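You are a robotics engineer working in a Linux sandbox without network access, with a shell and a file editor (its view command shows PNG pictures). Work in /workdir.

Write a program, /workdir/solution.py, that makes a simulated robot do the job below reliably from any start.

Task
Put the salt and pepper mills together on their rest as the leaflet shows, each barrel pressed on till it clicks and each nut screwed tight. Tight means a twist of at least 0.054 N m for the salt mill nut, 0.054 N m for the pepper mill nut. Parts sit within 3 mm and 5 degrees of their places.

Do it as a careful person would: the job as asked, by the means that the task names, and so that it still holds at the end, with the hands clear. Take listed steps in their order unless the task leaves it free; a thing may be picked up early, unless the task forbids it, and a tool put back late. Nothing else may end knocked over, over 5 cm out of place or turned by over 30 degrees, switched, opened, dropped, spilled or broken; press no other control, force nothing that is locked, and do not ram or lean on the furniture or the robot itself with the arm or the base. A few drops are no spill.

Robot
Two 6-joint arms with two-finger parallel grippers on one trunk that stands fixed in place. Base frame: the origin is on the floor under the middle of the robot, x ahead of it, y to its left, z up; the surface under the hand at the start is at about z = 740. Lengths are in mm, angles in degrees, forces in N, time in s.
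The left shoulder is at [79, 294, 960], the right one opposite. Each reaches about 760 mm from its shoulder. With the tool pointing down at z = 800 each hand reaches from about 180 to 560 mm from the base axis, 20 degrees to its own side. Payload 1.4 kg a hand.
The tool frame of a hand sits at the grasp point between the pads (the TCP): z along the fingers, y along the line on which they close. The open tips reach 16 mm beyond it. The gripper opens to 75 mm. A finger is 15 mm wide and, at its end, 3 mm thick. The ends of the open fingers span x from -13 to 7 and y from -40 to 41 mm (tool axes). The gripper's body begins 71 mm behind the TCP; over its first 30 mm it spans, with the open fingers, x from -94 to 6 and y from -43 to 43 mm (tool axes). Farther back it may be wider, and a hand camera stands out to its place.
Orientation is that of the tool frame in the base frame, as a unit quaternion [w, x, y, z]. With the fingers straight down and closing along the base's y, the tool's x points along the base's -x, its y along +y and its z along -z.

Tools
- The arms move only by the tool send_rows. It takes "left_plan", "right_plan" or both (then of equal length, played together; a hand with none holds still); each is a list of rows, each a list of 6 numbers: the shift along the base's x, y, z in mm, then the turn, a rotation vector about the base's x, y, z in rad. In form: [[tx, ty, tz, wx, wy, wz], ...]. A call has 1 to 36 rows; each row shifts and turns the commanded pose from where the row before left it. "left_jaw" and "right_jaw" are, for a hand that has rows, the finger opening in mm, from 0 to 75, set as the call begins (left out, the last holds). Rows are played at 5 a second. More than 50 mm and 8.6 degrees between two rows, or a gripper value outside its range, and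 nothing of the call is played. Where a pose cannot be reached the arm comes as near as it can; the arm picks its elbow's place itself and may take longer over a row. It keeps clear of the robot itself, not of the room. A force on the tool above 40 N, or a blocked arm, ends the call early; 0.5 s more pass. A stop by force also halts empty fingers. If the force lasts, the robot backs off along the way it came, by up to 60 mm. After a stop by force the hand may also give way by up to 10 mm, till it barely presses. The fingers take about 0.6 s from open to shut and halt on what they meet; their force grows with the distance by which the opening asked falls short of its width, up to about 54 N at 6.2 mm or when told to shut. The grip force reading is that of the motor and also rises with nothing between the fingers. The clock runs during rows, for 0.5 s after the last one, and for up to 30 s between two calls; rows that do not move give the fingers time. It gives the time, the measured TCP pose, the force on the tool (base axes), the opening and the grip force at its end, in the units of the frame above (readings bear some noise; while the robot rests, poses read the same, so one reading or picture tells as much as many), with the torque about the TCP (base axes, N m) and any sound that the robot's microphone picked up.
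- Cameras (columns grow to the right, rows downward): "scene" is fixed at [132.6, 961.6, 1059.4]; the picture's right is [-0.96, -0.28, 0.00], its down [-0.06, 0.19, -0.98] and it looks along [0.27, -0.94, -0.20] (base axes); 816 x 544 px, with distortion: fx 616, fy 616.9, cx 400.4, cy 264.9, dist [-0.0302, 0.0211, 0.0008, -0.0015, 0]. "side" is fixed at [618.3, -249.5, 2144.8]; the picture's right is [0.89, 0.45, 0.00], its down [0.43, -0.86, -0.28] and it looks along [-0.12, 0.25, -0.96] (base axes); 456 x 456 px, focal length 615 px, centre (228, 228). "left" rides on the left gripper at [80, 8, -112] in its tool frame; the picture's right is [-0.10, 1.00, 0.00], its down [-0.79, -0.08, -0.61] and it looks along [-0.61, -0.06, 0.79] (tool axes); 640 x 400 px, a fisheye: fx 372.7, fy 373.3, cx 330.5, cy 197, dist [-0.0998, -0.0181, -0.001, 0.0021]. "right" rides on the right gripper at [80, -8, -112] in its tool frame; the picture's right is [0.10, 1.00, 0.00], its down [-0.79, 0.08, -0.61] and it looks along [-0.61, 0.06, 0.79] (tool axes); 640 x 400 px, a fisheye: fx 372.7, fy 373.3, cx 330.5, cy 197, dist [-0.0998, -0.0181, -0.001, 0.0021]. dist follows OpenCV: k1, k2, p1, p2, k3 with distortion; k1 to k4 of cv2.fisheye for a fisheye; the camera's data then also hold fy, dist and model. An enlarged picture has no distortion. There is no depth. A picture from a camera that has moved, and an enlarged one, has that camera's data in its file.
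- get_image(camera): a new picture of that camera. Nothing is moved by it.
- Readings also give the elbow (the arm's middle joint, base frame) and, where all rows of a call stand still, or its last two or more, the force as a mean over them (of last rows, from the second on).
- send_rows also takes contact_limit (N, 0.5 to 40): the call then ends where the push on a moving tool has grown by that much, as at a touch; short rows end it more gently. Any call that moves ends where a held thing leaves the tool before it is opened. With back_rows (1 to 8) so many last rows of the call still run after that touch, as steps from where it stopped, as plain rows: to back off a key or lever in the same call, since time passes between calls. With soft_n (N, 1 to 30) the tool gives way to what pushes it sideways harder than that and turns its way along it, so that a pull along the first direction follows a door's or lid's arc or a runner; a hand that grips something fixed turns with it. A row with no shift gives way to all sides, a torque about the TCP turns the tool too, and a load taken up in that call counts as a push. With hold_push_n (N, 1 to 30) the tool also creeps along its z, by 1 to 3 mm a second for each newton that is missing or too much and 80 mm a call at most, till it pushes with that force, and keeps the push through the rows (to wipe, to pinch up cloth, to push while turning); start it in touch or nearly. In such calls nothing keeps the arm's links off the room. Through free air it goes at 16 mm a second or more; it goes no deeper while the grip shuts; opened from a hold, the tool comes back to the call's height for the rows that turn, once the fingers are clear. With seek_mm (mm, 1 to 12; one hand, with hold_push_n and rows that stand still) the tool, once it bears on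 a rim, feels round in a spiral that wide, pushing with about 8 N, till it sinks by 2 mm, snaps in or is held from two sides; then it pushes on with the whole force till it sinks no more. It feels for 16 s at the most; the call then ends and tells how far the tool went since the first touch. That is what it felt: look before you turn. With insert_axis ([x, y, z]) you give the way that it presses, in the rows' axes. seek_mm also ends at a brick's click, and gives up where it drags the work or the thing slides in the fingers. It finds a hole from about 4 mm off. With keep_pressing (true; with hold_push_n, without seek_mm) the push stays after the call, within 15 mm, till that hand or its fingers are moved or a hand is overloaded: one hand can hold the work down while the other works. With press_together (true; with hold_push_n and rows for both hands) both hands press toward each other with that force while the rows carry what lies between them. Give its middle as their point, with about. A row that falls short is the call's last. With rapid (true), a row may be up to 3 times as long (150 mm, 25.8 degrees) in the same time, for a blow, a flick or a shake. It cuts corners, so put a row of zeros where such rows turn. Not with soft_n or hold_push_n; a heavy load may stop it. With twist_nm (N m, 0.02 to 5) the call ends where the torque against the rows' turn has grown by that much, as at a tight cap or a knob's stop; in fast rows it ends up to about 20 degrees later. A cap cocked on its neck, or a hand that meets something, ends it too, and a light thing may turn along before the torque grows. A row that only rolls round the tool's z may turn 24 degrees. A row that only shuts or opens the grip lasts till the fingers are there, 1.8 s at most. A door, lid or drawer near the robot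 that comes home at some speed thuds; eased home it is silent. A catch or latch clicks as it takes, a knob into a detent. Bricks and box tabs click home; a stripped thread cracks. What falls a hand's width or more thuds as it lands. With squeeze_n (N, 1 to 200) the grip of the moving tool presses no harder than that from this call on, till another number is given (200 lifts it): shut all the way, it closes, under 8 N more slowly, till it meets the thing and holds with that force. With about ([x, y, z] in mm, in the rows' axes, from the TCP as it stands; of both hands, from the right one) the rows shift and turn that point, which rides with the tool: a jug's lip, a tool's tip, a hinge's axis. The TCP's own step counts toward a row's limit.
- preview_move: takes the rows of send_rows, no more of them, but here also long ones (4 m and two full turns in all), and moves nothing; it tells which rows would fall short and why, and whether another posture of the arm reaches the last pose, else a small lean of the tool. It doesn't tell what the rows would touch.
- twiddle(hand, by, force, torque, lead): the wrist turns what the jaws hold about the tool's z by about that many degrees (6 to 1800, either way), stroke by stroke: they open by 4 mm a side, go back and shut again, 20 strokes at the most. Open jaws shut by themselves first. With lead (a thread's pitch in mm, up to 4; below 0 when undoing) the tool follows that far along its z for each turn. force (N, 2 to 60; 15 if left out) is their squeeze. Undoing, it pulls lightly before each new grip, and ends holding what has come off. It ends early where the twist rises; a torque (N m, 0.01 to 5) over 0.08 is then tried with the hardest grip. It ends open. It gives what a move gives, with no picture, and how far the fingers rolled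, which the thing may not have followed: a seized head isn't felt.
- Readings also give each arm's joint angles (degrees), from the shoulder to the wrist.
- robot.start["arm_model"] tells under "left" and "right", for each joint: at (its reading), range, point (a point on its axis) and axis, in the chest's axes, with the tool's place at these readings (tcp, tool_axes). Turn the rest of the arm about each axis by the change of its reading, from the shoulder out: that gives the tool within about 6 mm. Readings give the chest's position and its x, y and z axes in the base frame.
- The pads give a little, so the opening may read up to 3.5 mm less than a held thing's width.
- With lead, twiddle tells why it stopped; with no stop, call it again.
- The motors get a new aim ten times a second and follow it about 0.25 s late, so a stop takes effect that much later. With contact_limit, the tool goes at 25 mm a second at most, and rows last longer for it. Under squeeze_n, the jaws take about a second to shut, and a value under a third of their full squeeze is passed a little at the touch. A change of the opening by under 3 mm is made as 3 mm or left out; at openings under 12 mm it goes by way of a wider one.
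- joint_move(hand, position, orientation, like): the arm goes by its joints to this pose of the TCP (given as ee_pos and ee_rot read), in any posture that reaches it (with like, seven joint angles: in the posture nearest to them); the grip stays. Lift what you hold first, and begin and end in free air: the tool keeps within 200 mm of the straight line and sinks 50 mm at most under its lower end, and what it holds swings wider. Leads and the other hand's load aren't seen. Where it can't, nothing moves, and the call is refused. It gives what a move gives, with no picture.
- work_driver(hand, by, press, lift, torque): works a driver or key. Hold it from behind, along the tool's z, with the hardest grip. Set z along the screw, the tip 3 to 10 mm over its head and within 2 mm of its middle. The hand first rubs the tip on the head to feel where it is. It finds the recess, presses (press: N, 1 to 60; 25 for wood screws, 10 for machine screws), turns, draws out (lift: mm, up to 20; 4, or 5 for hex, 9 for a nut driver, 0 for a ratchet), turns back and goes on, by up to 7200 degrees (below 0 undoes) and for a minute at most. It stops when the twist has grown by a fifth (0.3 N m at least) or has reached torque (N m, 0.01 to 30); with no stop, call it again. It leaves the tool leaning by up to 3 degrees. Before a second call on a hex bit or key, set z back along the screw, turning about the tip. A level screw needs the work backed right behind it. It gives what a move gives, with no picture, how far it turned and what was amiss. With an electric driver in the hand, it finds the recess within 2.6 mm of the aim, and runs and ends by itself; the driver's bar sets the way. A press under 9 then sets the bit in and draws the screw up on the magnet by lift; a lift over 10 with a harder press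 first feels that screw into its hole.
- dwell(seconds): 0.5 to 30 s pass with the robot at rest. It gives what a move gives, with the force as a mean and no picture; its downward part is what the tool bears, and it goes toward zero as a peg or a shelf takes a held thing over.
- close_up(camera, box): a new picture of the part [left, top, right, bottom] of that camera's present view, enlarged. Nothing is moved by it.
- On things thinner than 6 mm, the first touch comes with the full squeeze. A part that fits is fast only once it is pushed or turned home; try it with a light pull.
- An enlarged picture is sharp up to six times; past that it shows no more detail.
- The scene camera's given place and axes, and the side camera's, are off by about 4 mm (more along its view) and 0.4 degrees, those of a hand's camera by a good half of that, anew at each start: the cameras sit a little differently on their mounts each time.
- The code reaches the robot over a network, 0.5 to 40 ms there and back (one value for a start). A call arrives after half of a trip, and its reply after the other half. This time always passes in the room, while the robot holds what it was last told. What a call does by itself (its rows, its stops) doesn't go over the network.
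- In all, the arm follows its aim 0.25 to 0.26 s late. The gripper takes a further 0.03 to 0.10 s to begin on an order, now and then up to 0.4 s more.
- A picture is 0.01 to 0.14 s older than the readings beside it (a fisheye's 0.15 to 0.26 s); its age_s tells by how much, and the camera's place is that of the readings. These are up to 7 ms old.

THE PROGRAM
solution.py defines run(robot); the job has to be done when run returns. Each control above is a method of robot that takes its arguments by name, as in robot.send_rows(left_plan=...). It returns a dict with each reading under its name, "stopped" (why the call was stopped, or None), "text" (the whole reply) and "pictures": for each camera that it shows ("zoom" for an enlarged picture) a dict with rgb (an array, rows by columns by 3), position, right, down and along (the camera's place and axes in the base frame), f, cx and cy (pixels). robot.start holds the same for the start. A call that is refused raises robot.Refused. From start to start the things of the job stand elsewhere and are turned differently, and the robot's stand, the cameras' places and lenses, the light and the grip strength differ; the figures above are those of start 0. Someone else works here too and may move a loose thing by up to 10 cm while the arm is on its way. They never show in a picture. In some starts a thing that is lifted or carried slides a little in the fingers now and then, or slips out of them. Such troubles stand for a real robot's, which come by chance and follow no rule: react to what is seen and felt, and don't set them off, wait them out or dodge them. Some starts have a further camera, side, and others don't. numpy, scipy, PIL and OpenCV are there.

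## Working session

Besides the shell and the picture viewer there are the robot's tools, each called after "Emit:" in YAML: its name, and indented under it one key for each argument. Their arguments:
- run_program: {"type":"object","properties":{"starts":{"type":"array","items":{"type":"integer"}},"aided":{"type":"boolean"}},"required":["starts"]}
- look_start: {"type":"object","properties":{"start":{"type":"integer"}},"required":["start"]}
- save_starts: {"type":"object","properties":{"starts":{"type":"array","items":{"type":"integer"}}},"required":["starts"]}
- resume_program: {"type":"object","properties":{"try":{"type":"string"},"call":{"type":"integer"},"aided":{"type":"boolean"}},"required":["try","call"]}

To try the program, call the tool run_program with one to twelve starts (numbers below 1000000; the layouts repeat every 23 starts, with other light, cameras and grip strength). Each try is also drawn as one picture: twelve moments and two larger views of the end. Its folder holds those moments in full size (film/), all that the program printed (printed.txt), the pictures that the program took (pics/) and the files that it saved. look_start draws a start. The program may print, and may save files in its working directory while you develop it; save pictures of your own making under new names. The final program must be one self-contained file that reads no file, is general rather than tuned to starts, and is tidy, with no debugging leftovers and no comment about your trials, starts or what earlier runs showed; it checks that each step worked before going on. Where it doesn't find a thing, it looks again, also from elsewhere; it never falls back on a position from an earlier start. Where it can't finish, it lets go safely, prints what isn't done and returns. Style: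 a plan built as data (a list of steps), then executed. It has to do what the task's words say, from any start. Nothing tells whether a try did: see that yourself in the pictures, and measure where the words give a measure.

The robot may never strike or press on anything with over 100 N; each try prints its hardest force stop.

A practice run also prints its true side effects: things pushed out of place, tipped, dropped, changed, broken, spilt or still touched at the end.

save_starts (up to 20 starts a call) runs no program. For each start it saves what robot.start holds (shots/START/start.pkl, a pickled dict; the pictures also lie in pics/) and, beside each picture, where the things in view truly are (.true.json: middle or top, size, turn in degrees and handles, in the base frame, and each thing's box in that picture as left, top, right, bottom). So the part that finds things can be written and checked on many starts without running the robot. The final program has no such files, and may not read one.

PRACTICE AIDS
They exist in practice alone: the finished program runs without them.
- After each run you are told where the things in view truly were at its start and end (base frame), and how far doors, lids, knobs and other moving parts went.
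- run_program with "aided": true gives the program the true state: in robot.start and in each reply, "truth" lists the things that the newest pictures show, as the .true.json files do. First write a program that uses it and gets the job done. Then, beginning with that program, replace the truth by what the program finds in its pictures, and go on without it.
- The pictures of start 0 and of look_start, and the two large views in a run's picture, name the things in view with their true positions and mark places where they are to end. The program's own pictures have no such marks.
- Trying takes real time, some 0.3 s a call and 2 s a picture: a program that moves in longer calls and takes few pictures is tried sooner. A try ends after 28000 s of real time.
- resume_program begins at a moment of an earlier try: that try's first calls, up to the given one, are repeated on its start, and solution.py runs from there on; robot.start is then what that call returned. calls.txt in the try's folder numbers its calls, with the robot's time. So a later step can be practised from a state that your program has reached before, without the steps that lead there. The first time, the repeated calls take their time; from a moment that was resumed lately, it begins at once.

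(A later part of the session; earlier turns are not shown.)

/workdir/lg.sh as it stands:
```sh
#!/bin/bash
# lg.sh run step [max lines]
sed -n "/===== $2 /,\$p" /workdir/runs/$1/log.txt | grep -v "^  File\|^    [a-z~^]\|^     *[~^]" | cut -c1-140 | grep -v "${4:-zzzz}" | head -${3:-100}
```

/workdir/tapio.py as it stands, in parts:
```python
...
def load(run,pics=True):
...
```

```bash
cd /workdir; ./lg.sh 022_start3 12 75 "see rest\|    key" | sed -E 's/ +/ /g' | cut -c1-125; echo; for s in 0 2 5 7; do grep -h "press [0-9]" runs/022_start$s/log.txt | sed -E 's/ +/ /g' | tail -4; echo; done
```

```text
[444] ===== 12 press home the salt mill's barrel clock 578 real 957 cpu 78
[448] v128 r see barrel 0.84 s15 n298 d[ 1.1 -0.7 -0.1 0.1 0.1] 
[450] v129 r see barrel 0.84 s1 n297 d[ 0.3 -0.1 0. -0. -0.1] 
[458] press 2 [ 1.7 -0.4 1.3] [ 0.2 -0.1 -0.3] [ 0.5 0.8 0.2 -10. 20. -40. ] lag 9.0
[459] press 4 [ 1.4 -0.5 1.3] [ 0.3 -0.1 -0.1] [ 0.6 0.7 3.4 0. 0. -20. ] lag 10.0
[460] press 6 [ 1.3 -0.6 1.3] [ 0.3 -0.2 -0.2] [ 1.4 1.9 6.6 -30. 100. 50. ] lag 13.0
[461] press 8 [ 1.4 -0.7 1.3] [ 0.4 -0.3 -0.2] [ 2.3 1.7 8.6 -20. 130. -40. ] lag 17.0
[462] press 10 [ 1.2 -0.6 0.5] [ 0.2 -0.1 -0.2] [ -2.2 -0.6 8.4 90. 120. 10. ] lag 21.0
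[463] press 12 [ 1.4 -0.3 0.3] [ 0.3 -0.1 -0.1] [ 0.7 1.1 10.4 10. 130. 0. ] lag 25.0
[464] press 14 [ 2. 0.3 -0.3] [ 0.3 0. -0. ] [ -2.2 -1.6 11.4 70. 150. -70. ] lag 30.0
[465] press 16 [ 2.3 0.5 -0.8] [ 0.2 0. -0.1] [ -0.2 -1. 12.5 90. 110. 20. ] lag 35.0
[466] press 18 [ 3.4 0.5 -1.1] [ 0.4 -0.2 -0.1] [ 2.5 1.3 16. 120. 210. 50. ] lag 39.0
[467] press 20 [ 7.3 4.1 -8.4] [ 1. -0.7 -0. ] [ 0.3 -0.4 13.3 -30. 60. -40. ] lag 42.0
[468] press 22 [ 7.6 4.8 -9. ] [ 1.2 -0.7 -0.1] [ 0.6 0.8 13.9 -40. 60. -20. ] lag 46.0
[469] press 24 [ 7.7 5.3 -9.2] [ 1.3 -1. -0. ] [ 1.1 2.5 19.1 10. 70. 30. ] lag 51.0
[470] press 26 [ 7.7 5.4 -9.7] [ 1.2 -0.9 0. ] [ -0.2 0.1 20.1 100. -170. 10. ] lag 55.0
[471] press 28 [ 7.8 5.2 -9.8] [ 1.1 -0.9 -0. ] [ 1.1 1.3 20.2 100. -100. -10. ] lag 60.0
[472] press 30 [ 7.6 5.1 -10.5] [ 1.1 -0.8 -0.1] [ -0.6 -0.3 22.3 120. -50. -10. ] lag 64.0
[473] press 32 [ 6.9 5.7 -10.9] [ 1.3 -0.5 0. ] [ -0.8 0.8 23.5 60. -10. -20. ] lag 69.0
[477] v130 r see barrel 0.84 s5 n314 d[ 0.2 0.6 -4.2 -4. 6. ] MOVED
[477] SEATED salt barrel [-0.7 0.8 3.8] tilt 7.1 TRUE foot(356.0,-44.0,767.0 y-130.0 t0) ring(357.0,-43.0,780.0 y50.0 t1) sle
[480] v131 r see barrel 0.86 s1 n307 d[-0.2 0.1 -0.1 -0. 0.1] 
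[482] v132 r see barrel 0.85 s0 n309 d[-0.1 0.1 -0.1 -0. 0. ] 
[487] press 2 [-0.8 0.1 1.7] [-0.2 0.1 -0.1] [ -1.7 -1.3 4.2 -30. 80. 60. ] lag 10.0
[488] press 4 [-0.2 0.8 1. ] [ 0.1 -0.1 -0.1] [ 0.1 1.8 5.9 -130. 120. 20. ] lag 13.0
[489] press 6 [1. 1.7 0.7] [ 0.3 -0.4 -0.1] [ -0.2 0.8 7.5 -90. 110. 10. ] lag 18.0
[490] press 8 [ 2.6 3.3 -0.5] [ 0.7 -0.7 0. ] [ -0.4 1.4 7. -80. 100. -40. ] lag 23.0
[491] press 10 [ 5.4 5.9 -2.3] [ 1.1 -1.2 -0.1] [ -0.1 1.2 7.8 -90. 110. -20. ] lag 29.0
[492] press 12 [ 6.2 6.5 -3.3] [ 1.3 -1.3 -0.1] [ -1.7 -0.9 11. 40. -10. -40. ] lag 33.0
[493] press 14 [ 6.3 6.7 -3.4] [ 1.4 -1.4 -0.1] [ -0.8 1. 12.3 -40. 50. 30. ] lag 37.0
[494] press 16 [ 6.5 7.1 -3.6] [ 1.4 -1.5 -0.1] [ 1.2 2.1 16.1 40. -30. -10. ] lag 42.0
[495] press 18 [ 6.6 7.3 -3.8] [ 1.3 -1.3 -0. ] [ -0.3 -1. 15.6 150. -120. 10. ] lag 47.0
[496] press 20 [ 6.6 7.2 -4. ] [ 1.3 -1.3 -0. ] [ 0. 1.1 19.4 200. -150. 0. ] lag 51.0
[497] press 22 [ 6.4 7.2 -4.2] [ 1.3 -1.4 -0.1] [ 0.5 0.4 19.7 100. -130. 0. ] lag 56.0
[498] press 24 [ 6.4 7.2 -4.4] [ 1.3 -1.3 -0.1] [ -1.9 0.1 21.4 110. -190. 20. ] lag 61.0
[499] press 26 [ 6.5 6.8 -4.6] [ 1.2 -1.4 -0. ] [ -0.6 -0.6 22.5 50. -120. -20. ] lag 65.0
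[500] press 28 [ 4.9 5.3 -6.1] [ 0.9 -1.1 -0. ] [ 0.6 1. 27. 50. -70. -30. ] lag 68.0
[501] press 30 [ 4.7 5.3 -6.4] [ 0.9 -1.1 -0. ] [ -0.3 -0.5 27.7 110. -90. -50. ] lag 72.0
[502] press 32 [ 3.3 5.5 -9.8] [ 0.7 -1. 0. ] [ -1. -0.4 26.4 160. -80. 30. ] lag 74.0
[506] v133 r see barrel 0.86 s3 n317 d[-0.1 0. 0.2 -5.2 5.2] MOVED
[506] SEATED salt barrel [-0.9 0.3 4.2] tilt 7.3 TRUE foot(357.0,-44.0,767.0 y-129.0 t0) ring(357.0,-44.0,780.0 y51.0 t2) sle
[509] v134 r see barrel 0.86 s1 n308 d[ 0.1 0.1 -0.4 -0. -0. ] 
[511] v135 r see barrel 0.82 s3 n303 d[ 0.2 0. -0.3 0.1 0.1] 
[516] press 2 [-1.4 0.1 1.7] [-0.3 -0.2 0.2] [ -0.8 1.1 4. -80. 80. 30. ] lag 12.0
[517] press 4 [-0.2 1.1 0.9] [-0.2 -0.3 0.3] [ -1. -1.1 5.2 -50. 140. 0. ] lag 16.0
[518] press 6 [0.5 2.2 0.3] [ 0.1 -0.5 0.2] [ 0.2 1. 5.8 -170. 70. 0. ] lag 20.0
[519] press 8 [ 2.6 4.1 -1.1] [ 0.7 -0.9 0.3] [ -0.8 1.6 6.7 -120. 90. -30. ] lag 25.0
[520] press 10 [ 5.8 7.6 -2.9] [ 1.6 -1.6 0.3] [ 0.6 2.9 10.6 -40. 60. 20. ] lag 32.0
[521] press 12 [ 6. 7.4 -3. ] [ 1.5 -1.7 0.3] [ 1.1 1.1 10.7 20. 80. -10. ] lag 36.0
[522] press 14 [ 6. 7.5 -3.4] [ 1.5 -1.6 0.3] [ 0.9 1. 13.3 -10. 70. -30. ] lag 40.0
[523] press 16 [ 6.1 7.6 -3.8] [ 1.5 -1.6 0.3] [ 0.4 1.7 16. 40. -10. -10. ] lag 44.0
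[524] press 18 [ 6.1 7.5 -4. ] [ 1.4 -1.6 0.3] [ 0.7 2.3 18.7 30. 60. 10. ] lag 49.0
[525] press 20 [ 5.9 7.4 -4.1] [ 1.4 -1.5 0.3] [ -0.3 1.5 17.9 120. -20. 20. ] lag 53.0
[526] press 22 [ 5.8 7.4 -4.5] [ 1.5 -1.5 0.4] [ 0.1 -0.4 20.8 60. 10. -20. ] lag 58.0
[527] press 24 [ 5.9 7.2 -4.6] [ 1.4 -1.5 0.4] [ -0.3 -0.1 21.5 80. -40. 20. ] lag 62.0
[528] press 26 [ 5.9 7.2 -5. ] [ 1.4 -1.5 0.4] [ -0.4 0.6 23.9 130. -60. 20. ] lag 67.0
[529] press 28 [ 4.7 6. -6.3] [ 1.2 -1.2 0.3] [ -1.1 0.4 26. 130. -120. -30. ] lag 70.0
[530] press 30 [ 4.8 5.8 -8.1] [ 1. -1.1 0.3] [ -1.9 -0.9 26.9 140. -210. 0. ] lag 73.0
[531] press 32 [ 4. 5.1 -10. ] [ 0.8 -0.9 0.3] [ -0.7 0.5 29.1 130. -120. 0. ] lag 76.0
[535] v136 r see barrel 0.86 s3 n317 d[-0. 0.2 -0.2 -5.3 5.1] MOVED
[535] SEATED salt barrel [-0.9 0.4 4. ] tilt 7.3 TRUE foot(357.0,-44.0,767.0 y-129.0 t0) ring(357.0,-44.0,781.0 y51.0 t2) sle
[538] v137 r see barrel 0.85 s1 n318 d[ 0.1 0. -0.2 -0.1 0. ] 
[540] v138 r see barrel 0.85 s0 n300 d[ 0. 0.1 0. -0. -0. ] 
[548] press 2 [-1. 0.4 2.4] [-0.7 0. 0. ] [ 1.6 2.2 4.2 -130. 60. -20. ] lag 10.0
[549] press 4 [-0.1 1.3 1.3] [-0.5 -0.1 0. ] [ -0.9 -0.1 5.1 -120. 100. -10. ] lag 13.0
[550] press 6 [2. 3.6 0.4] [ 0.2 -0.8 0. ] [ 0.7 1.6 5.9 -110. 70. 0. ] lag 18.0
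[551] press 8 [ 3.6 5.4 -0.9] [ 0.6 -1.2 0.1] [ 0.9 1.9 7.2 -150. 100. 20. ] lag 23.0
[552] press 10 [ 6.1 7.9 -2.5] [ 1.2 -1.8 0.1] [ 0.4 1.1 9.5 -40. 40. -20. ] lag 28.0
[553] press 12 [ 6. 8. -2.9] [ 1.2 -1.7 0.1] [ -1.4 -0.2 9.3 0. 0. -40. ] lag 32.0
[554] press 14 [ 6.2 8.2 -3.5] [ 1.1 -1.6 0.1] [ 0.6 0.1 12.1 40. -70. 20. ] lag 37.0
[555] press 16 [ 6.4 8.2 -3.6] [ 1. -1.6 0.1] [ -0.1 -0.1 14.5 140. -100. 20. ] lag 41.0
[556] press 18 [ 6.3 8.2 -3.7] [ 1.1 -1.5 0.1] [ -0.4 -0.3 15.9 150. -110. 10. ] lag 46.0
[557] press 20 [ 6.4 8.1 -3.9] [ 1.1 -1.6 0.1] [ 0.3 0.8 19.4 130. -50. 0. ] lag 51.0
[558] press 22 [ 6.5 8. -4.1] [ 1. -1.5 0.1] [ -0.1 0.5 19.5 160. -70. 0. ] lag 55.0
[559] press 24 [ 6.2 7.9 -4.2] [ 1. -1.5 0.2] [ 0.2 0.1 21.5 80. -10. 0. ] lag 60.0

[340] press 14 [ 0.1 -0.3 -6.3] [0.1 0.2 0.4] [ -0.4 -0.1 10.9 -50. -30. 20. ] lag 38.0
[341] press 16 [-0. -0.2 -7.1] [0.1 0.3 0.3] [ -1.1 0.3 14.4 -40. -90. 30. ] lag 44.0
[342] press 18 [-0.4 -0. -7.9] [0.1 0.3 0.4] [ -2.1 0.2 15.8 -110. -100. 20. ] lag 50.0
[343] press 20 [ 0.4 0. -11.3] [0.3 0.3 0.4] [ 2. -2. 16.9 -50. 120. 40. ] lag 53.0

[504] press 16 [-0.1 0.7 -5.5] [-0.1 0.3 0.4] [ 1.2 -0.1 12.8 -10. -50. -20. ] lag 54.0
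[505] press 18 [ 1.6 1.7 -8.4] [0. 0.5 0.6] [ -0.8 -0.4 14.5 40. -170. 10. ] lag 60.0
[506] press 20 [ 1.3 1.5 -8.5] [-0. 0.5 0.7] [ 1. -0.9 16.7 40. -130. 20. ] lag 67.0
[507] press 22 [ 0.8 0.6 -9.3] [-0.1 0.7 0.6] [ 0.6 0.1 17.8 60. -180. 30. ] lag 74.0

[429] press 14 [ 0.4 -0.5 -6.1] [ 0. 0.5 -0.1] [ -0.6 -0.5 12. -20. -20. -10. ] lag 42.0
[430] press 16 [ 0.5 -0.4 -6.9] [ 0.1 0.6 -0.1] [ 0.8 -0.2 13. -60. 0. 0. ] lag 48.0
[431] press 18 [ 0.6 0.2 -7.5] [0.1 0.8 0. ] [ 0.7 -1.3 15.3 60. -40. -20. ] lag 54.0
[432] press 20 [ -0.4 0.3 -11.3] [0.2 1.1 0.1] [ 3.1 -0.6 17.8 120. 80. -20. ] lag 57.0

[345] press 12 [-0.1 1.4 -4.9] [-0.1 0.4 0.2] [ 1.6 -0.4 10.1 10. 10. 20. ] lag 46.0
[346] press 14 [-0.5 1.6 -6.7] [-0.1 0.5 0.2] [ -0.5 0.8 10.2 -40. -10. 20. ] lag 52.0
[347] press 16 [-0.4 1.1 -7.1] [-0. 0.5 0.2] [ 1.3 -1.2 14.4 0. 0. 10. ] lag 60.0
[348] press 18 [ -1.1 1.7 -11.3] [0.1 0.8 0.2] [ -2. 0.6 13.7 40. -180. 40. ] lag 64.0
```

```bash
cd /workdir; for s in 0 2 3 5 7 8 9 13 14 18 19; do echo "s$s"; grep -h "SEATED .* barrel" runs/022_start$s/log.txt | sed -E 's/ +/ /g; s/TRUE.*foot\([^y]*(y[-0-9.]*).*barrel/\1 barrel/' | cut -c1-120 | head -4; done; ./lg.sh 022_start13 12 40 "see rest" | sed -E 's/ +/ /g' | grep -A8 "press 1[68]" | cut -c1-200
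```

```text
s0
[316] SEATED salt barrel [ 1. -0.5 8.1] tilt 4.0 y-41.0 barrel(405.0,15.0,823.0 y89.0 t4)
[347] SEATED salt barrel [ 1.1 -0. 0.3] tilt 0.2 y-41.0 barrel(406.0,18.0,815.0 y89.0 t0)
[405] SEATED salt collar [1. 0.4 0.2] tilt 0.1 y-41.0 barrel(406.0,18.0,815.0 y89.0 t0)
[454] SEATED salt head [-0.6 -0.3 0.5] tilt 4.6 y-41.0 barrel(406.0,18.0,815.0 y89.0 t0)
s2
[481] SEATED salt barrel [-1.2 0.8 6.8] tilt 2.8 y163.0 barrel(503.0,118.0,822.0 y-67.0 t3)
[511] SEATED salt barrel [0.5 0. 2.6] tilt 1.7 y162.0 barrel(503.0,119.0,816.0 y-69.0 t2)
[596] SEATED salt collar [0.6 0.1 1.9] tilt 1.6 y162.0 barrel(502.0,118.0,816.0 y-69.0 t2)
[637] SEATED salt head [-1.8 -1.6 3. ] tilt 2.8 y162.0 barrel(502.0,119.0,816.0 y-69.0 t2)
s3
[444] SEATED salt barrel [-2.2 1.9 7.9] tilt 7.9 y-130.0 barrel(352.0,-40.0,822.0 y138.0 t7)
[477] SEATED salt barrel [-0.7 0.8 3.8] tilt 7.1 y-130.0 barrel(360.0,-41.0,818.0 y139.0 t7)
[506] SEATED salt barrel [-0.9 0.3 4.2] tilt 7.3 y-129.0 barrel(360.0,-40.0,818.0 y139.0 t7)
[535] SEATED salt barrel [-0.9 0.4 4. ] tilt 7.3 y-129.0 barrel(360.0,-40.0,818.0 y139.0 t7)
s5
[410] SEATED salt barrel [ 2.6 -1.4 7.3] tilt 0.8 y-24.0 barrel(489.0,137.0,822.0 y161.0 t1)
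[436] SEATED salt barrel [ 1.1 -0.2 0.3] tilt 0.2 y-24.0 barrel(488.0,137.0,815.0 y161.0 t0)
[500] SEATED salt collar [ 1.5 -0.1 0.1] tilt 0.1 y-24.0 barrel(488.0,137.0,815.0 y161.0 t0)
[555] SEATED salt head [-1.3 0.4 0.1] tilt 3.7 y-24.0 barrel(488.0,137.0,815.0 y161.0 t0)
s7
[326] SEATED salt barrel [ 2.2 -1.8 8. ] tilt 1.4 y-40.0 barrel(491.0,30.0,822.0 y161.0 t1)
[353] SEATED salt barrel [ 0.6 -0.8 0.5] tilt 0.2 y-41.0 barrel(490.0,30.0,815.0 y161.0 t0)
[416] SEATED salt collar [ 1.7 -0.1 0.5] tilt 0.5 y-41.0 barrel(491.0,30.0,815.0 y161.0 t0)
[459] SEATED salt head [-1.3 -0.4 0.4] tilt 0.1 y-41.0 barrel(491.0,30.0,815.0 y161.0 t0)
s8
[331] SEATED salt barrel [0.8 1.6 7.6] tilt 0.7 y-19.0 barrel(484.0,85.0,822.0 y-150.0 t1)
[361] SEATED salt barrel [1.2 0.6 0.6] tilt 0.0 y-19.0 barrel(484.0,85.0,815.0 y-150.0 t0)
[406] SEATED salt collar [0.8 0.3 0.4] tilt 0.2 y-18.0 barrel(483.0,85.0,815.0 y-150.0 t0)
[477] SEATED salt head [ 0.2 -1.2 0.7] tilt 3.5 y-18.0 barrel(483.0,85.0,815.0 y-150.0 t0)
s9
[350] SEATED pepper barrel [-0.2 -1.1 7. ] tilt 1.4 y-180.0 barrel(613.0,137.0,822.0 y70.0 t2)
[432] SEATED pepper barrel [-0.1 -0.6 0.2] tilt 0.2 y-180.0 barrel(612.0,136.0,815.0 y73.0 t0)
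[481] SEATED pepper collar [ 0.2 -0.5 0.5] tilt 0.1 y-180.0 barrel(612.0,136.0,815.0 y74.0 t0)
[544] SEATED pepper head [-0.3 0.6 -0.4] tilt 0.3 y-180.0 barrel(612.0,136.0,815.0 y74.0 t0)
s13
[382] SEATED pepper barrel [ 1.1 -0.1 7.1] tilt 1.1 y10.0 barrel(500.0,-132.0,822.0 y141.0 t1)
[551] SEATED pepper collar [ 0.2 0.3 -0.4] tilt 0.7 y10.0 barrel(499.0,-132.0,816.0 y141.0 t1)
[601] SEATED pepper head [ 0.5 -1.5 0.4] tilt 0.4 y10.0 barrel(499.0,-132.0,816.0 y141.0 t0)
[634] SEATED pepper nut [0.1 1.8 5. ] tilt 0.9 y10.0 barrel(499.0,-132.0,816.0 y141.0 t0)
s14
s18
[288] SEATED salt barrel [-0.1 -0.3 7. ] tilt 0.9 y-130.0 barrel(327.0,-29.0,822.0 y69.0 t1)
[312] SEATED salt barrel [-0.2 -0.4 0.4] tilt 0.5 y-130.0 barrel(327.0,-30.0,815.0 y69.0 t0)
[364] SEATED salt collar [ 0.2 -0.2 0.4] tilt 0.1 y-130.0 barrel(327.0,-30.0,815.0 y69.0 t0)
[403] SEATED salt head [0.6 0.1 1.1] tilt 3.4 y-130.0 barrel(327.0,-30.0,815.0 y69.0 t0)
s19
[288] SEATED salt barrel [2.2 0.3 8.4] tilt 1.3 y168.0 barrel(547.0,194.0,822.0 y169.0 t1)
[314] SEATED salt barrel [0.6 0.3 3.5] tilt 4.9 y172.0 barrel(548.0,194.0,817.0 y177.0 t5)
[333] SEATED salt barrel [0.4 0.4 2.3] tilt 1.3 y172.0 barrel(545.0,194.0,816.0 y177.0 t2)
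[379] SEATED salt collar [3.2 0. 1.8] tilt 2.5 y172.0 barrel(546.0,194.0,816.0 y177.0 t2)
```

```bash
cd /workdir; ./lg.sh 022_start9 12 50 "see rest" | sed -E 's/ +/ /g' | cut -c1-200 | head -34;  ./lg.sh 022_start19 12 50 "see rest" | sed -E 's/ +/ /g' | cut -c1-160 | head -16
```

```text
[288] ===== 12 press home the salt mill's barrel clock 386 real 727 cpu 56
[292] v104 l see barrel 0.84 s7 n283 d[ 2.2 -0.1 0.3 -0.1 -0.1] 
[294] v105 l see barrel 0.85 s13 n317 d[-0.1 -0.1 -0.9 -0.1 -0. ] 
[299] press 2 [ 1.3 0.4 -0.8] [-0.1 0.1 -0.1] [ 1.3 -0.7 3.3 0. -10. -10. ] lag 9.0
[300] press 4 [ 1.1 0.3 -1.2] [-0.2 0.2 -0.1] [ 0. 0.1 4. -30. 30. -40. ] lag 17.0
[301] press 6 [ 1.2 0.6 -1.2] [-0.1 0.2 0.1] [ 0.8 -0.2 4.7 10. 10. -30. ] lag 25.0
[302] press 8 [ 1.8 0.6 -2.1] [-0.1 -0.1 0.1] [ 3.2 -0.6 8.5 20. 50. 0. ] lag 32.0
[303] press 10 [ 2.4 0.5 -2.8] [ 0. -0.3 0. ] [ 2. -0.2 10.1 30. 50. -40. ] lag 40.0
[304] press 12 [ 2.8 0.5 -3.6] [ 0.1 -0.3 0. ] [ -1.5 -0.3 10.1 10. -10. 10. ] lag 48.0
[305] press 14 [ 5.1 0.8 -5.3] [ 0.2 -0.6 0.1] [-0.5 -0.6 11.5 10. 10. 30. ] lag 55.0
[306] press 16 [ 6.9 0.9 -7.1] [ 0.3 -0.8 0.2] [ 0.7 0.3 12.8 -90. 0. -50. ] lag 63.0
[307] press 18 [ 7.5 1.1 -7.8] [ 0.4 -1. 0.1] [ 0.9 0.7 16.1 -60. 10. -50. ] lag 71.0
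[308] press 20 [ 7.6 1.9 -7.7] [ 0.4 -1.1 0.2] [ 2.3 -0.2 18.5 -80. -20. -70. ] lag 79.0
[309] press 22 [ 6.7 2.3 -9.6] [ 0.5 -0.8 -0. ] [ -1.2 1.1 17.5 -80. -90. -240. ] lag 85.0
[310] press 24 [ 4.7 -1. -15.5] [-0.2 0. -0.4] [ 2. 0.2 19.2 -80. -190. -80. ] lag 87.0
[314] v106 l see barrel 0.89 s3 n298 d[-0. -0.1 -4.6 1.1 5.2] MOVED
```

```bash
cd /workdir; for s in 2 9 13 19; do echo s$s; sed -n '/===== 12\|===== 14/,/===== 15\|===== 16/p' runs/022_start$s/log.txt | grep -v "see rest\|press [2-8] \|press 1[0-4]\| lower \|line_up\|see shaft\|see foot\|  key\|WATCH" | sed -E 's/ +/ /g; s/TRUE.*barrel/barrel/' | cut -c1-170 | head -42; done
```

```text
s2
[481] ===== 12 press home the salt mill's barrel clock 663 real 985 cpu 82
[485] v136 l see barrel 0.84 s7 n303 d[ 0.6 -1.1 0.9 -0.3 0.6] 
[487] v137 l see barrel 0.86 s4 n311 d[ 0.8 -0.1 0.3 -0.1 -0.1] 
[504] press 16 [-0.1 0.7 -5.5] [-0.1 0.3 0.4] [ 1.2 -0.1 12.8 -10. -50. -20. ] lag 54.0
[505] press 18 [ 1.6 1.7 -8.4] [0. 0.5 0.6] [ -0.8 -0.4 14.5 40. -170. 10. ] lag 60.0
[506] press 20 [ 1.3 1.5 -8.5] [-0. 0.5 0.7] [ 1. -0.9 16.7 40. -130. 20. ] lag 67.0
[507] !! send_rows None heard: snap
[507] press 22 [ 0.8 0.6 -9.3] [-0.1 0.7 0.6] [ 0.6 0.1 17.8 60. -180. 30. ] lag 74.0
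[511] v138 l see barrel 0.83 s3 n299 d[-0.3 -1.2 2.1 -0.5 1.8] MOVED
[511] SEATED salt barrel [0.5 0. 2.6] tilt 1.7 barrel(503.0,119.0,816.0 y-69.0 t2)
[511] ===== 15 fit the salt mill's collar clock 704 real 1037 cpu 83
s9
[350] ===== 14 press home the pepper mill's barrel clock 461 real 766 cpu 63
[355] v115 l see barrel 0.82 s2 n256 d[-0.2 -1.1 0.3 -0.4 -0. ] 
[357] v116 l see barrel 0.81 s8 n285 d[ 0.2 0.4 0.7 -0.1 -0. ] 
[370] press 16 [-2. 3.2 -2.7] [0.4 0.1 0.6] [ -0.6 1.4 12.9 -160. 70. 0. ] lag 91.0
[371] press 18 [-1.6 4.3 -4.2] [0.7 0.3 0.8] [ 3.1 2. 16.8 -200. 20. -80. ] lag 103.0
[372] press 20 [-1.8 5.7 -5.7] [0.8 0.6 0.7] [ 0.4 2.2 17.7 -230. 30. -40. ] lag 113.0
[373] press 22 [-3.5 7.2 -8.7] [0.8 0.9 0.8] [ 0.9 1.2 18.4 -270. 40. 20. ] lag 122.0
[374] press 24 [ -3.9 7.8 -10.2] [1. 1. 0.8] [ 1.4 1.1 21.3 -340. 140. -10. ] lag 132.0
[375] !! send_rows stopped in row 1 (left hand): the arm was blocked; the commanded pose is now the measured one 
[375] TROUBLE the left arm was stopped: stopped in row 1 (left hand): the arm was blocked; the commanded pose is now the measured one
[382] v117 l see barrel 0.71 s6 n276 d[-1. -1.9 1.3 -6.8 1. ] MOVED
[384] v118 l see barrel 0.73 s8 n277 d[ 0.4 1.1 0.6 -0.4 0.1] 
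[386] v119 l see barrel 0.76 s4 n300 d[-0.4 -0.2 -0.8 -0.1 0.1] 
[400] press 16 [ 0.6 3.5 -4.8] [-0.1 0.5 0.6] [ 1. 1.9 14.9 -160. 10. -50. ] lag 82.0
[401] press 18 [ 0.8 4.1 -6.4] [0.1 0.7 0.7] [ -2.4 1.8 16.6 -200. -90. 40. ] lag 93.0
[402] press 20 [ 1.4 4.5 -6.9] [0. 0.7 0.8] [ 0.6 1.1 19.3 -310. -30. 60. ] lag 105.0
[403] press 22 [ 0.6 4.7 -9.4] [0.1 1.1 0.8] [ 0.2 2.4 19.7 -270. -30. -30. ] lag 115.0
[404] !! send_rows stopped in row 1 (left hand): the arm was blocked; the commanded pose is now the measured one 
[404] TROUBLE the left arm was stopped: stopped in row 1 (left hand): the arm was blocked; the commanded pose is now the measured one
[411] v120 l see barrel 0.87 s4 n237 d[ 0.2 0.7 -0.8 -7.3 2.4] MOVED
[413] v121 l see barrel 0.81 s3 n239 d[ 0.1 -1.1 0.5 0.2 -0.2] 
[415] v122 l see barrel 0.79 s6 n261 d[ 0.5 1.8 -0.1 0.1 -0.1] 
[427] press 16 [-1.8 -2.1 -8.6] [-0. 1. -0.2] [ 1.2 0.6 15.6 20. 40. -20. ] lag 83.0
[428] !! send_rows None heard: snap
[428] press 18 [ -2.2 -2.2 -13.2] [-0. 1.4 -0.2] [ 1.4 -0.7 17.2 60. 80. 180. ] lag 92.0
[432] v123 l see barrel 0.84 s11 n218 d[-1.6 -2.6 -0.6 0.7 -0. ] 
[432] SEATED pepper barrel [-0.1 -0.6 0.2] tilt 0.2 barrel(612.0,136.0,815.0 y73.0 t0)
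[432] ===== 16 fit the pepper mill's collar clock 572 real 909 cpu 66
s13
[382] ===== 14 press home the pepper mill's barrel clock 548 real 880 cpu 87
[387] v134 r see barrel 0.78 s11 n320 d[ 0. -1.1 0.5 -0.2 0.1] 
[389] v135 r see barrel 0.78 s4 n318 d[ 0. -0.5 0.3 -0.3 -0.1] 
[406] press 16 [-0.7 0.1 -6.1] [-0.9 0.4 0.2] [ 0.4 0.6 13.9 -10. 0. -10. ] lag 51.0
[407] press 18 [-0.9 0. -7.1] [-1. 0.6 0.1] [ -2.9 0. 14.5 60. -80. 50. ] lag 57.0
[408] !! send_rows stopped in row 1 (right hand): the force on the tool passed its limit at 40 N (the readings are from after the stop); the commanded pose is now the mea
[408] TROUBLE the right arm was stopped: stopped in row 1 (right hand): the force on the tool passed its limit at 40 N (the readings are from after the stop); the command
[408] ===== 16 fit the pepper mill's collar clock 584 real 919 cpu 88
s19
[288] ===== 12 press home the salt mill's barrel clock 386 real 727 cpu 56
[292] v104 l see barrel 0.84 s7 n283 d[ 2.2 -0.1 0.3 -0.1 -0.1] 
[294] v105 l see barrel 0.85 s13 n317 d[-0.1 -0.1 -0.9 -0.1 -0. ] 
[306] press 16 [ 6.9 0.9 -7.1] [ 0.3 -0.8 0.2] [ 0.7 0.3 12.8 -90. 0. -50. ] lag 63.0
[307] press 18 [ 7.5 1.1 -7.8] [ 0.4 -1. 0.1] [ 0.9 0.7 16.1 -60. 10. -50. ] lag 71.0
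[308] press 20 [ 7.6 1.9 -7.7] [ 0.4 -1.1 0.2] [ 2.3 -0.2 18.5 -80. -20. -70. ] lag 79.0
[309] press 22 [ 6.7 2.3 -9.6] [ 0.5 -0.8 -0. ] [ -1.2 1.1 17.5 -80. -90. -240. ] lag 85.0
[310] press 24 [ 4.7 -1. -15.5] [-0.2 0. -0.4] [ 2. 0.2 19.2 -80. -190. -80. ] lag 87.0
[314] v106 l see barrel 0.89 s3 n298 d[-0. -0.1 -4.6 1.1 5.2] MOVED
[314] SEATED salt barrel [0.6 0.3 3.5] tilt 4.9 barrel(548.0,194.0,817.0 y177.0 t5)
[317] v107 l see barrel 0.86 s2 n291 d[ 0.5 -0.6 0.3 -0. 0.1] 
[319] v108 l see barrel 0.87 s3 n317 d[-1. -0.2 -0.3 -0. 0. ] 
[329] !! send_rows None heard: snap
[333] v109 l see barrel 0.86 s1 n291 d[-0.7 0.2 2.2 0.1 1.8] MOVED
[333] SEATED salt barrel [0.4 0.4 2.3] tilt 1.3 barrel(545.0,194.0,816.0 y177.0 t2)
[333] ===== 15 fit the salt mill's collar clock 453 real 820 cpu 59
```

```bash
cd /workdir; for s in 2 19 13 0; do echo s$s; grep "STROKE sq" runs/022_start$s/log.txt | sed -n '1p;12p;$p' | sed -E 's/ +/ /g; s/ open.*TRUE//' | cut -c1-400; done; sed -n '/===== 12/,/===== 15/p' runs/022_start19/log.txt | grep -B8 -A3 snap | sed -E 's/ +/ /g' | cut -c1-120
```

```text
s2
[781] STROKE sq 7 {} foot(501.0,118.0,767.0 y162.0 t0) shaft(502.0,117.0,829.0 y-32.0 t1) ring(502.0,118.0,780.0 y162.0 t0) sleeve(502.0,117.0,792.0 y-18.0 t179) collar(503.0,116.0,861.0 y43.0 t2) head(503.0,116.0,879.0 y-28.0 t2) barrel(502.0,117.0,816.0 y-69.0 t2) nut(503.0,116.0,910.0 y63.0 t1)
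[875] STROKE sq 7 {} foot(501.0,118.0,767.0 y162.0 t0) shaft(502.0,116.0,829.0 y-39.0 t1) ring(501.0,118.0,780.0 y162.0 t0) sleeve(502.0,117.0,792.0 y-25.0 t179) collar(502.0,115.0,861.0 y44.0 t2) head(502.0,115.0,880.0 y-32.0 t1) barrel(502.0,117.0,816.0 y-69.0 t2) nut(502.0,115.0,908.0 y-53.0 t1)
[996] STROKE sq 50 {} foot(501.0,118.0,767.0 y162.0 t0) shaft(502.0,116.0,829.0 y-39.0 t1) ring(501.0,118.0,780.0 y162.0 t0) sleeve(502.0,117.0,792.0 y-31.0 t179) collar(502.0,115.0,860.0 y44.0 t2) head(503.0,115.0,879.0 y-32.0 t2) barrel(502.0,117.0,816.0 y-69.0 t2) nut(503.0,114.0,906.0 y-113.0 t1)
s19
[522] STROKE sq 7 {} foot(544.0,194.0,767.0 y173.0 t0) shaft(545.0,194.0,829.0 y-85.0 t0) ring(544.0,194.0,780.0 y-7.0 t0) head(545.0,194.0,879.0 y97.0 t1) sleeve(545.0,195.0,792.0 y-14.0 t0) collar(545.0,194.0,861.0 y-124.0 t1) barrel(545.0,195.0,816.0 y177.0 t1) nut(545.0,194.0,910.0 y-37.0 t0)
[624] STROKE sq 22 {} foot(545.0,194.0,767.0 y172.0 t0) shaft(545.0,194.0,829.0 y-90.0 t0) ring(545.0,194.0,780.0 y-8.0 t0) head(545.0,194.0,879.0 y95.0 t0) sleeve(545.0,194.0,792.0 y-20.0 t0) collar(545.0,195.0,860.0 y-124.0 t0) barrel(545.0,194.0,816.0 y176.0 t0) nut(545.0,194.0,908.0 y-42.0 t0)
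[643] STROKE sq 50 {} foot(545.0,194.0,767.0 y172.0 t0) shaft(545.0,194.0,829.0 y-90.0 t0) ring(545.0,194.0,780.0 y-8.0 t0) head(545.0,194.0,879.0 y95.0 t0) sleeve(545.0,194.0,792.0 y-20.0 t0) collar(545.0,194.0,860.0 y-124.0 t0) barrel(545.0,194.0,816.0 y176.0 t0) nut(545.0,194.0,907.0 y119.0 t0)
s13
[652] STROKE sq 7 {} rest(490.0,-82.0,750.0 y-91.0 t0) sleeve(499.0,-131.0,792.0 y37.0 t0) foot(499.0,-132.0,767.0 y10.0 t0) shaft(499.0,-131.0,829.0 y-69.0 t0) ring(500.0,-132.0,780.0 y10.0 t0) collar(499.0,-132.0,860.0 y103.0 t0) head(499.0,-131.0,878.0 y114.0 t0) barrel(499.0,-132.0,815.0 y141.0 t0)
[745] STROKE sq 7 {} sleeve(500.0,-132.0,792.0 y30.0 t0) foot(499.0,-132.0,767.0 y10.0 t0) shaft(500.0,-132.0,829.0 y-76.0 t0) ring(500.0,-132.0,780.0 y10.0 t0) collar(499.0,-133.0,860.0 y103.0 t0) head(500.0,-132.0,878.0 y110.0 t0) barrel(499.0,-132.0,815.0 y140.0 t0)
[895] STROKE sq 50 {} sleeve(499.0,-132.0,792.0 y28.0 t0) foot(499.0,-132.0,767.0 y10.0 t0) shaft(498.0,-132.0,829.0 y-75.0 t0) ring(500.0,-132.0,780.0 y10.0 t0) collar(499.0,-133.0,860.0 y103.0 t0) head(498.0,-133.0,878.0 y109.0 t0) barrel(499.0,-132.0,815.0 y141.0 t0)
s0
[566] STROKE sq 7 {} foot(406.0,18.0,767.0 y-42.0 t0) shaft(406.0,18.0,829.0 y-62.0 t0) ring(406.0,18.0,780.0 y138.0 t0) collar(406.0,19.0,859.0 y107.0 t0) head(406.0,18.0,878.0 y125.0 t0) sleeve(406.0,18.0,792.0 y-120.0 t0) barrel(406.0,19.0,815.0 y88.0 t0) nut(406.0,18.0,910.0 y43.0 t0)
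[664] STROKE sq 7 {} foot(405.0,19.0,767.0 y-43.0 t0) shaft(405.0,18.0,829.0 y116.0 t0) ring(406.0,19.0,780.0 y136.0 t0) collar(405.0,19.0,860.0 y88.0 t0) head(405.0,18.0,878.0 y-57.0 t0) sleeve(405.0,18.0,792.0 y59.0 t0) barrel(406.0,19.0,815.0 y88.0 t0) nut(405.0,18.0,906.0 y168.0 t0)
[923] STROKE sq 50 {} foot(405.0,19.0,767.0 y-48.0 t0) shaft(406.0,19.0,829.0 y-160.0 t0) ring(406.0,19.0,780.0 y132.0 t0) collar(406.0,19.0,859.0 y74.0 t0) head(406.0,19.0,878.0 y23.0 t0) sleeve(406.0,19.0,792.0 y129.0 t0) barrel(406.0,19.0,815.0 y83.0 t0) nut(406.0,19.0,906.0 y-130.0 t0)
[314] v106 l see barrel 0.89 s3 n298 d[-0. -0.1 -4.6 1.1 5.2] MOVED
[314] SEATED salt barrel [0.6 0.3 3.5] tilt 4.9 TRUE foot(544.0,194.0,767.0 y172.0 t0) shaft(544.0,194.0,829.0 y-96.0 t0
[317] v107 l see barrel 0.86 s2 n291 d[ 0.5 -0.6 0.3 -0. 0.1] 
[319] v108 l see barrel 0.87 s3 n317 d[-1. -0.2 -0.3 -0. 0. ] 
[325] press 2 [-0.7 -0.2 -0.2] [ 0.1 0.1 -0. ] [ 0.7 -0.3 2.9 70. 20. 0. ] lag 10.0
[326] press 4 [-0.7 -0.3 -0.4] [ 0.1 0. -0.1] [ 0.7 -0.4 4. 110. 10. 30. ] lag 18.0
[327] press 6 [-1.2 -0.2 -0.8] [ 0.2 0.1 -0.1] [ -2.5 0.8 5.2 -50. -70. -20. ] lag 27.0
[328] press 8 [-0.9 0.4 -1.5] [ 0.3 -0.1 0.1] [ -2.9 0.2 7.7 -10. -30. -10. ] lag 35.0
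[329] !! send_rows None heard: snap
[329] press 10 [-0.9 0.2 -2.2] [ 0.3 -0. 0.1] [ 0.3 0.2 9.4 20. 10. 0. ] lag 43.0
[333] v109 l see barrel 0.86 s1 n291 d[-0.7 0.2 2.2 0.1 1.8] MOVED
[333] SEATED salt barrel [0.4 0.4 2.3] tilt 1.3 TRUE foot(544.0,194.0,767.0 y172.0 t0) shaft(544.0,194.0,829.0 y-96.0 t0
```

```bash
cd /workdir; for s in 0 2 3 4 5 7 8 9 13 18 19; do echo s$s $(grep "THING" runs/022_start$s/log.txt | grep -v holder | sed -E 's/.*THING ([a-z]*) .*tone/\1/; s/ +/ /g' | tr '\n' ' '); done; grep -h "see shaft" runs/022_start3/log.txt | head -8 | cut -c1-60;  grep -h "see shaft" runs/022_start9/log.txt | head -4 | cut -c1-60; ls runs/022_start3/pics | head -5
```

```text
s0 barrel [-0.] barrel [0.8] barrel [-1.2] collar [-0.1] collar [-0.1] foot [-4.1] foot [-0.] head [0.3] head [-2.2] nut [-2.4] nut [-0.2] rest [] ring [0.4] ring [-0.8] shaft [0.7] shaft [-0.6] sleeve [-2.9] sleeve [-3.9]
s2 barrel [-2.2] barrel [0.3] collar [0.4] collar [-0.3] foot [-3.5] foot [0.4] head [0.5] head [-3.] nut [-0.2] nut [-2.4] rest [] ring [-0.2] ring [0.4] shaft [0.6] shaft [-0.3] sleeve [-3.6] sleeve [-2.5]
s3 barrel [1.] barrel [-1.8] collar [-0.2] collar [-0.] foot [-3.7] foot [-0.3] head [0.5] head [-3.1] nut [-2.3] nut [-1.3] nut [-0.2] rest [] ring [0.6] ring [-0.2] shaft [0.1] shaft [0.4] sleeve [-3.1] sleeve [-2.3]
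s4 barrel [0.8] barrel [-1.2] collar [-0.5] collar [0.2] foot [-3.2] foot [0.2] head [0.1] head [-2.6] nut [-0.3] nut [-3.4] nut [-0.1] nut [-0.1] rest [] ring [0.3] ring [-0.3] shaft [0.4] shaft [-0.] sleeve [-3.7] sleeve [-2.9]
s5 barrel [-2.2] barrel [0.4] collar [-0.] collar [-0.5] foot [0.] foot [-3.8] head [0.5] head [-2.7] nut [-0.7] nut [-2.2] nut [-0.3] rest [] ring [-0.1] ring [0.2] shaft [0.6] shaft [-0.4] sleeve [-1.7] sleeve [-3.2]
s7 barrel [0.3] barrel [-2.4] collar [-0.2] collar [0.2] foot [-4.] foot [0.] head [-0.2] head [-2.7] nut [-0.4] nut [-2.2] nut [-2.3] nut [-0.2] rest [] ring [0.4] ring [0.2] shaft [0.2] shaft [-0.1] sleeve [-1.9] sleeve [-3.2]
s8 barrel [-1.2] barrel [0.5] collar [-0.1] collar [-0.3] foot [0.5] foot [-3.4] head [-2.5] head [-0.2] nut [-0.8] nut [-0.3] nut [-3.2] rest [] ring [-0.2] ring [0.5] shaft [0.9] shaft [0.1] sleeve [-3.] sleeve [-3.3]
s9 barrel [-1.] barrel [0.1] collar [0.5] collar [0.2] foot [0.3] foot [-3.3] head [0.2] head [-2.1] nut [-0.1] nut [-0.4] nut [-1.8] rest [] ring [-0.5] ring [0.7] shaft [1.] shaft [0.3] sleeve [-3.2] sleeve [-2.]
s13 barrel [0.2] barrel [-1.] barrel [-2.6] collar [-0.3] collar [-0.3] foot [-2.9] foot [-0.2] head [-0.2] head [-2.6] head [-0.2] head [0.2] head [0.4] nut [-2.5] nut [-0.2] nut [-0.1] rest [] ring [0.4] ring [0.] shaft [0.4] shaft [0.1] sleeve [-2.5] sleeve [-2.8]
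s18 barrel [0.9] barrel [-1.4] collar [-0.1] collar [0.5] foot [-4.] foot [0.3] head [0.8] head [-2.4] nut [-3.] nut [-3.1] nut [-0.2] rest [] ring [0.4] ring [0.3] shaft [0.] shaft [-0.4] sleeve [-3.6] sleeve [-3.1]
s19 barrel [-2.7] barrel [0.5] collar [0.2] collar [0.1] foot [0.1] foot [-3.4] head [-2.3] head [0.3] nut [0.1] nut [-2.8] nut [-2.4] rest [] ring [-0.4] ring [0.4] shaft [0.7] shaft [-0.4] sleeve [-2.3] sleeve [-2.1]
[35] v20 l see shaft 0.41 s2 n362 d[-0.8  1.1  0.7 -0.4 -0.3
[36] v21 l see shaft 0.53 s10 n363 d[-0.8  1.4  2.1  1.   0.
[67] v43 r see shaft 0.73 s6 n305 d[ 0.6 -0.6 -0.1  0.2 -0.1
[67] v43 r see shaft 0.63 s27 n404 d[-1.3  0.   0.7 -1.1 -0.
[72] v47 r see shaft 0.64 s2 n261 d[ 0.3 -0.2  0.3  0.1 -0.2
[72] v47 r see shaft 0.61 s10 n394 d[-1.  -0.2 -0.  -0.3  0.
[74] v48 r see shaft 0.65 s7 n390 d[ 0.4 -0.3 -0.2 -0.  -0.5
[74] v48 r see shaft 0.61 s7 n403 d[-0.5 -0.3 -0.  -0.3  0.1
[31] v14 r see shaft 0.45 s7 n128 d[-0.1  0.1  1.5  0.4  1.2
[32] v15 r see shaft 0.70 s6 n139 d[ 2.3  0.6 -1.2 -0.6  1.3
[35] v17 r see shaft 0.55 s4 n389 d[ 1.1 -2.5 -0.4 -0.6 -0.6
[41] v22 r see shaft 0.55 s2 n395 d[-0.9 -1.  -0.6 -0.2  0.1
000_left.json
000_left.png
000_right.json
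000_right.png
000_scene.json
```

```bash
cd /workdir; grep -h "inspect.*-> \[('ring" runs/022_start18/log.txt runs/022_start7/log.txt | cut -c1-70;  grep -h "inspect.*-> \[('collar" runs/022_start18/log.txt | cut -c1-70; ls runs/022_start3/pics | sed -n '9,14p'; cat mont.py; grep -n "class View" -A42 m/c_vision.py
```

```text
[27] v13 inspect ring 0.81 at [543.1 168.1] -> [('ring', 0.84, 9.3)]
[64] v41 inspect ring 0.77 at [ 395.3 -195.5] -> [('ring', 0.74, 6.8)]
[28] v14 inspect ring 0.75 at [213.6 158.2] -> [('ring', 0.77, 7.2)]
[63] v40 inspect ring 0.70 at [ 303.5 -212.7] -> [('ring', 0.73, 7.6)]
[188] v79 inspect ring 0.71 at [241.1  96.3] -> [('ring', 0.79, 8.4), 
[26] v12 inspect collar 0.78 at [278.7  75.3] -> [('collar', 0.77, 9.5
[65] v42 inspect collar 0.62 at [ 399.7 -298.3] -> [('collar', 0.79, 1
002_zoom.json
002_zoom.png
005_zoom.json
005_zoom.png
008_zoom.json
008_zoom.png
import cv2, numpy as np, sys
def mont(files,out,cols=2,w=816,labels=None):
    ims=[]
    for i,f in enumerate(files):
        im=cv2.imread(f) if isinstance(f,str) else f
        im=cv2.resize(im,(w,int(round(im.shape[0]*w/im.shape[1]))),interpolation=cv2.INTER_AREA)
        cv2.putText(im,str(labels[i]) if labels else (f.split('/')[-1][:-4] if isinstance(f,str) else str(i)),(4,16),0,0.55,(0,255,255),1)
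        ims.append(im)
    rows=[]
    for i in range(0,len(ims),cols):
        r=ims[i:i+cols]; h=max(x.shape[0] for x in r)
        r=[np.pad(x,((0,h-x.shape[0]),(0,0),(0,0))) for x in r]+[np.zeros((h,w,3),np.uint8)]*(cols-len(r))
        rows.append(np.hstack(r))
    cv2.imwrite(out,np.vstack(rows))
if __name__=='__main__':
    mont(sys.argv[3:],'/workdir/pics/m.png',int(sys.argv[1]),int(sys.argv[2]))
32:class View:
33-    """An enlarged picture, with its edges as a field of doubled angles at several scales."""
34-
35-    def __init__(self, picture):
36-        self.rgb = picture['rgb']
37-        self.f, self.centre = picture['f'], np.array([picture['cx'], picture['cy']]) - 0.5
38-        self.size = np.array(self.rgb.shape[1::-1])
39-        self.image = cv2.GaussianBlur((self.rgb.astype(np.float32) / 255 + 0.01) ** 0.7, (0, 0), 0.8)
40-        gx, gy = (cv2.Sobel(self.image, -1, *order, scale=1 / 8) for order in ((1, 0), (0, 1)))
41-        doubled = np.dstack([(gx * gx - gy * gy).sum(2), 2 * (gx * gy).sum(2)])
42-        power = np.hypot(doubled[..., 0], doubled[..., 1])
43-        self.floor = max(0.009, 3.5 * np.sqrt(np.percentile(power[::4, ::4], 35)))
44-        self.contrast = np.sqrt(power)
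45-        crest = cv2.Canny((gx * 8000).astype(np.int16), (gy * 8000).astype(np.int16), 16, 16, L2gradient=True) > 0
46-        self.fields = {'crest': doubled * (crest / (power + self.floor ** 2))[..., None].astype(np.float32)}
47-
48-    def field(self, level):
49-        if level not in self.fields:
50-            pooled = cv2.resize(self.fields['crest'], None, fx=0.5 ** level, fy=0.5 ** level, interpolation=cv2.INTER_AREA)
51-            pooled = cv2.GaussianBlur(pooled, (0, 0), 0.9) * np.float32(2.4 * 2 ** level)
52-            self.fields[level] = pooled / np.maximum(np.hypot(pooled[..., :1], pooled[..., 1:]), 1)
53-        return self.fields[level]
54-
55-    def project(self, points):
56-        return points[..., :2] / np.maximum(points[..., 2:], 1) * self.f + self.centre
57-
58-    def rays(self, pixels):
59-        return np.concatenate([(pixels - self.centre) / self.f, np.ones(pixels.shape[:-1] + (1,))], -1)
60-
61-    def holds(self, pixels, margin=4):
62-        return ((pixels > margin) & (pixels < self.size - 1 - margin)).all(-1)
63-
64-    def agreement(self, edges, level):
65-        """How well the picture bears out each edge sample (camera axes), from 0 to 1, and its pixel."""
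66-        P, T = edges
67-        pixels = self.project(P)
68-        tx, ty = T[..., 0] * P[..., 2] - P[..., 0] * T[..., 2], T[..., 1] * P[..., 2] - P[..., 1] * T[..., 2]
69-        seen = sample(self.field(level), (pixels + 0.5) * 0.5 ** level - 0.5)
70-        along = np.maximum((seen[..., 0] * (ty * ty - tx * tx) - seen[..., 1] * 2 * tx * ty) / (tx * tx + ty * ty + 1e-9), 0)
71-        return along ** 2 / (np.hypot(seen[..., 0], seen[..., 1]) + 1e-3), pixels
72-
73-    def relief(self, edges):
74-        """How much a short piece round each edge sample stands out, from 0 to 1, and its stroke in the picture."""
```

```bash
cd /workdir; python3 mont.py 4 380 runs/022_start3/v/{020,021,043,047}.jpg runs/022_start18/v/{013,041,012,042}.jpg runs/022_start7/v/{014,040}.jpg runs/022_start9/v/{014,015}.jpg; python3 - <<'E'
import json,glob
for s in (0,3):
    d=json.load(open(glob.glob(f'/workdir/shots/{s}/pics/*side.true.json' )[0] if glob.glob(f'/workdir/shots/{s}/pics/*side.true.json') else glob.glob(f'/workdir/shots/{s}/pics/*scene.true.json')[0]))
    t=d['things'] if isinstance(d,dict) else d
    print([ (x['name'],x.get('size')) for x in t])
E
```

```text
[('mill rest', [200.0, 104.0, 20.0]), ('salt mill foot', [53.0, 53.0, 28.0]), ('salt mill shaft', [23.0, 23.0, 150.0]), ('salt burr ring', [43.0, 33.0, 22.0]), ('spacer sleeve', [14.0, 14.0, 22.0]), ('guide collar', [41.0, 41.0, 19.0]), ('salt mill head', [52.0, 52.0, 36.0]), ('pepper mill foot', [53.0, 53.0, 28.0]), ('pepper mill shaft', [23.0, 23.0, 150.0]), ('pepper burr ring', [43.0, 33.0, 22.0]), ('spacer sleeve', [14.0, 14.0, 22.0]), ('guide collar', [41.0, 41.0, 19.0]), ('pepper mill head', [52.0, 52.0, 36.0]), ('salt mill barrel', [53.0, 53.0, 84.0]), ('salt mill nut', [20.0, 20.0, 18.0]), ('pepper mill barrel',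 [53.0, 53.0, 84.0])]
[('mill rest', [200.0, 104.0, 20.0]), ('salt mill foot', [53.0, 53.0, 28.0]), ('salt mill shaft', [23.0, 23.0, 150.0]), ('salt burr ring', [43.0, 33.0, 22.0]), ('spacer sleeve', [14.0, 14.0, 22.0]), ('guide collar', [41.0, 41.0, 19.0]), ('salt mill head', [52.0, 52.0, 36.0]), ('pepper mill foot', [53.0, 53.0, 28.0]), ('pepper mill shaft', [23.0, 23.0, 150.0]), ('pepper burr ring', [43.0, 33.0, 22.0]), ('spacer sleeve', [14.0, 14.0, 22.0]), ('guide collar', [41.0, 41.0, 19.0]), ('pepper mill head', [52.0, 52.0, 36.0]), ('salt mill barrel', [53.0, 53.0, 84.0]), ('salt mill nut', [20.0, 20.0, 18.0]), ('pepper mill barrel', [53.0, 53.0, 84.0])]
```

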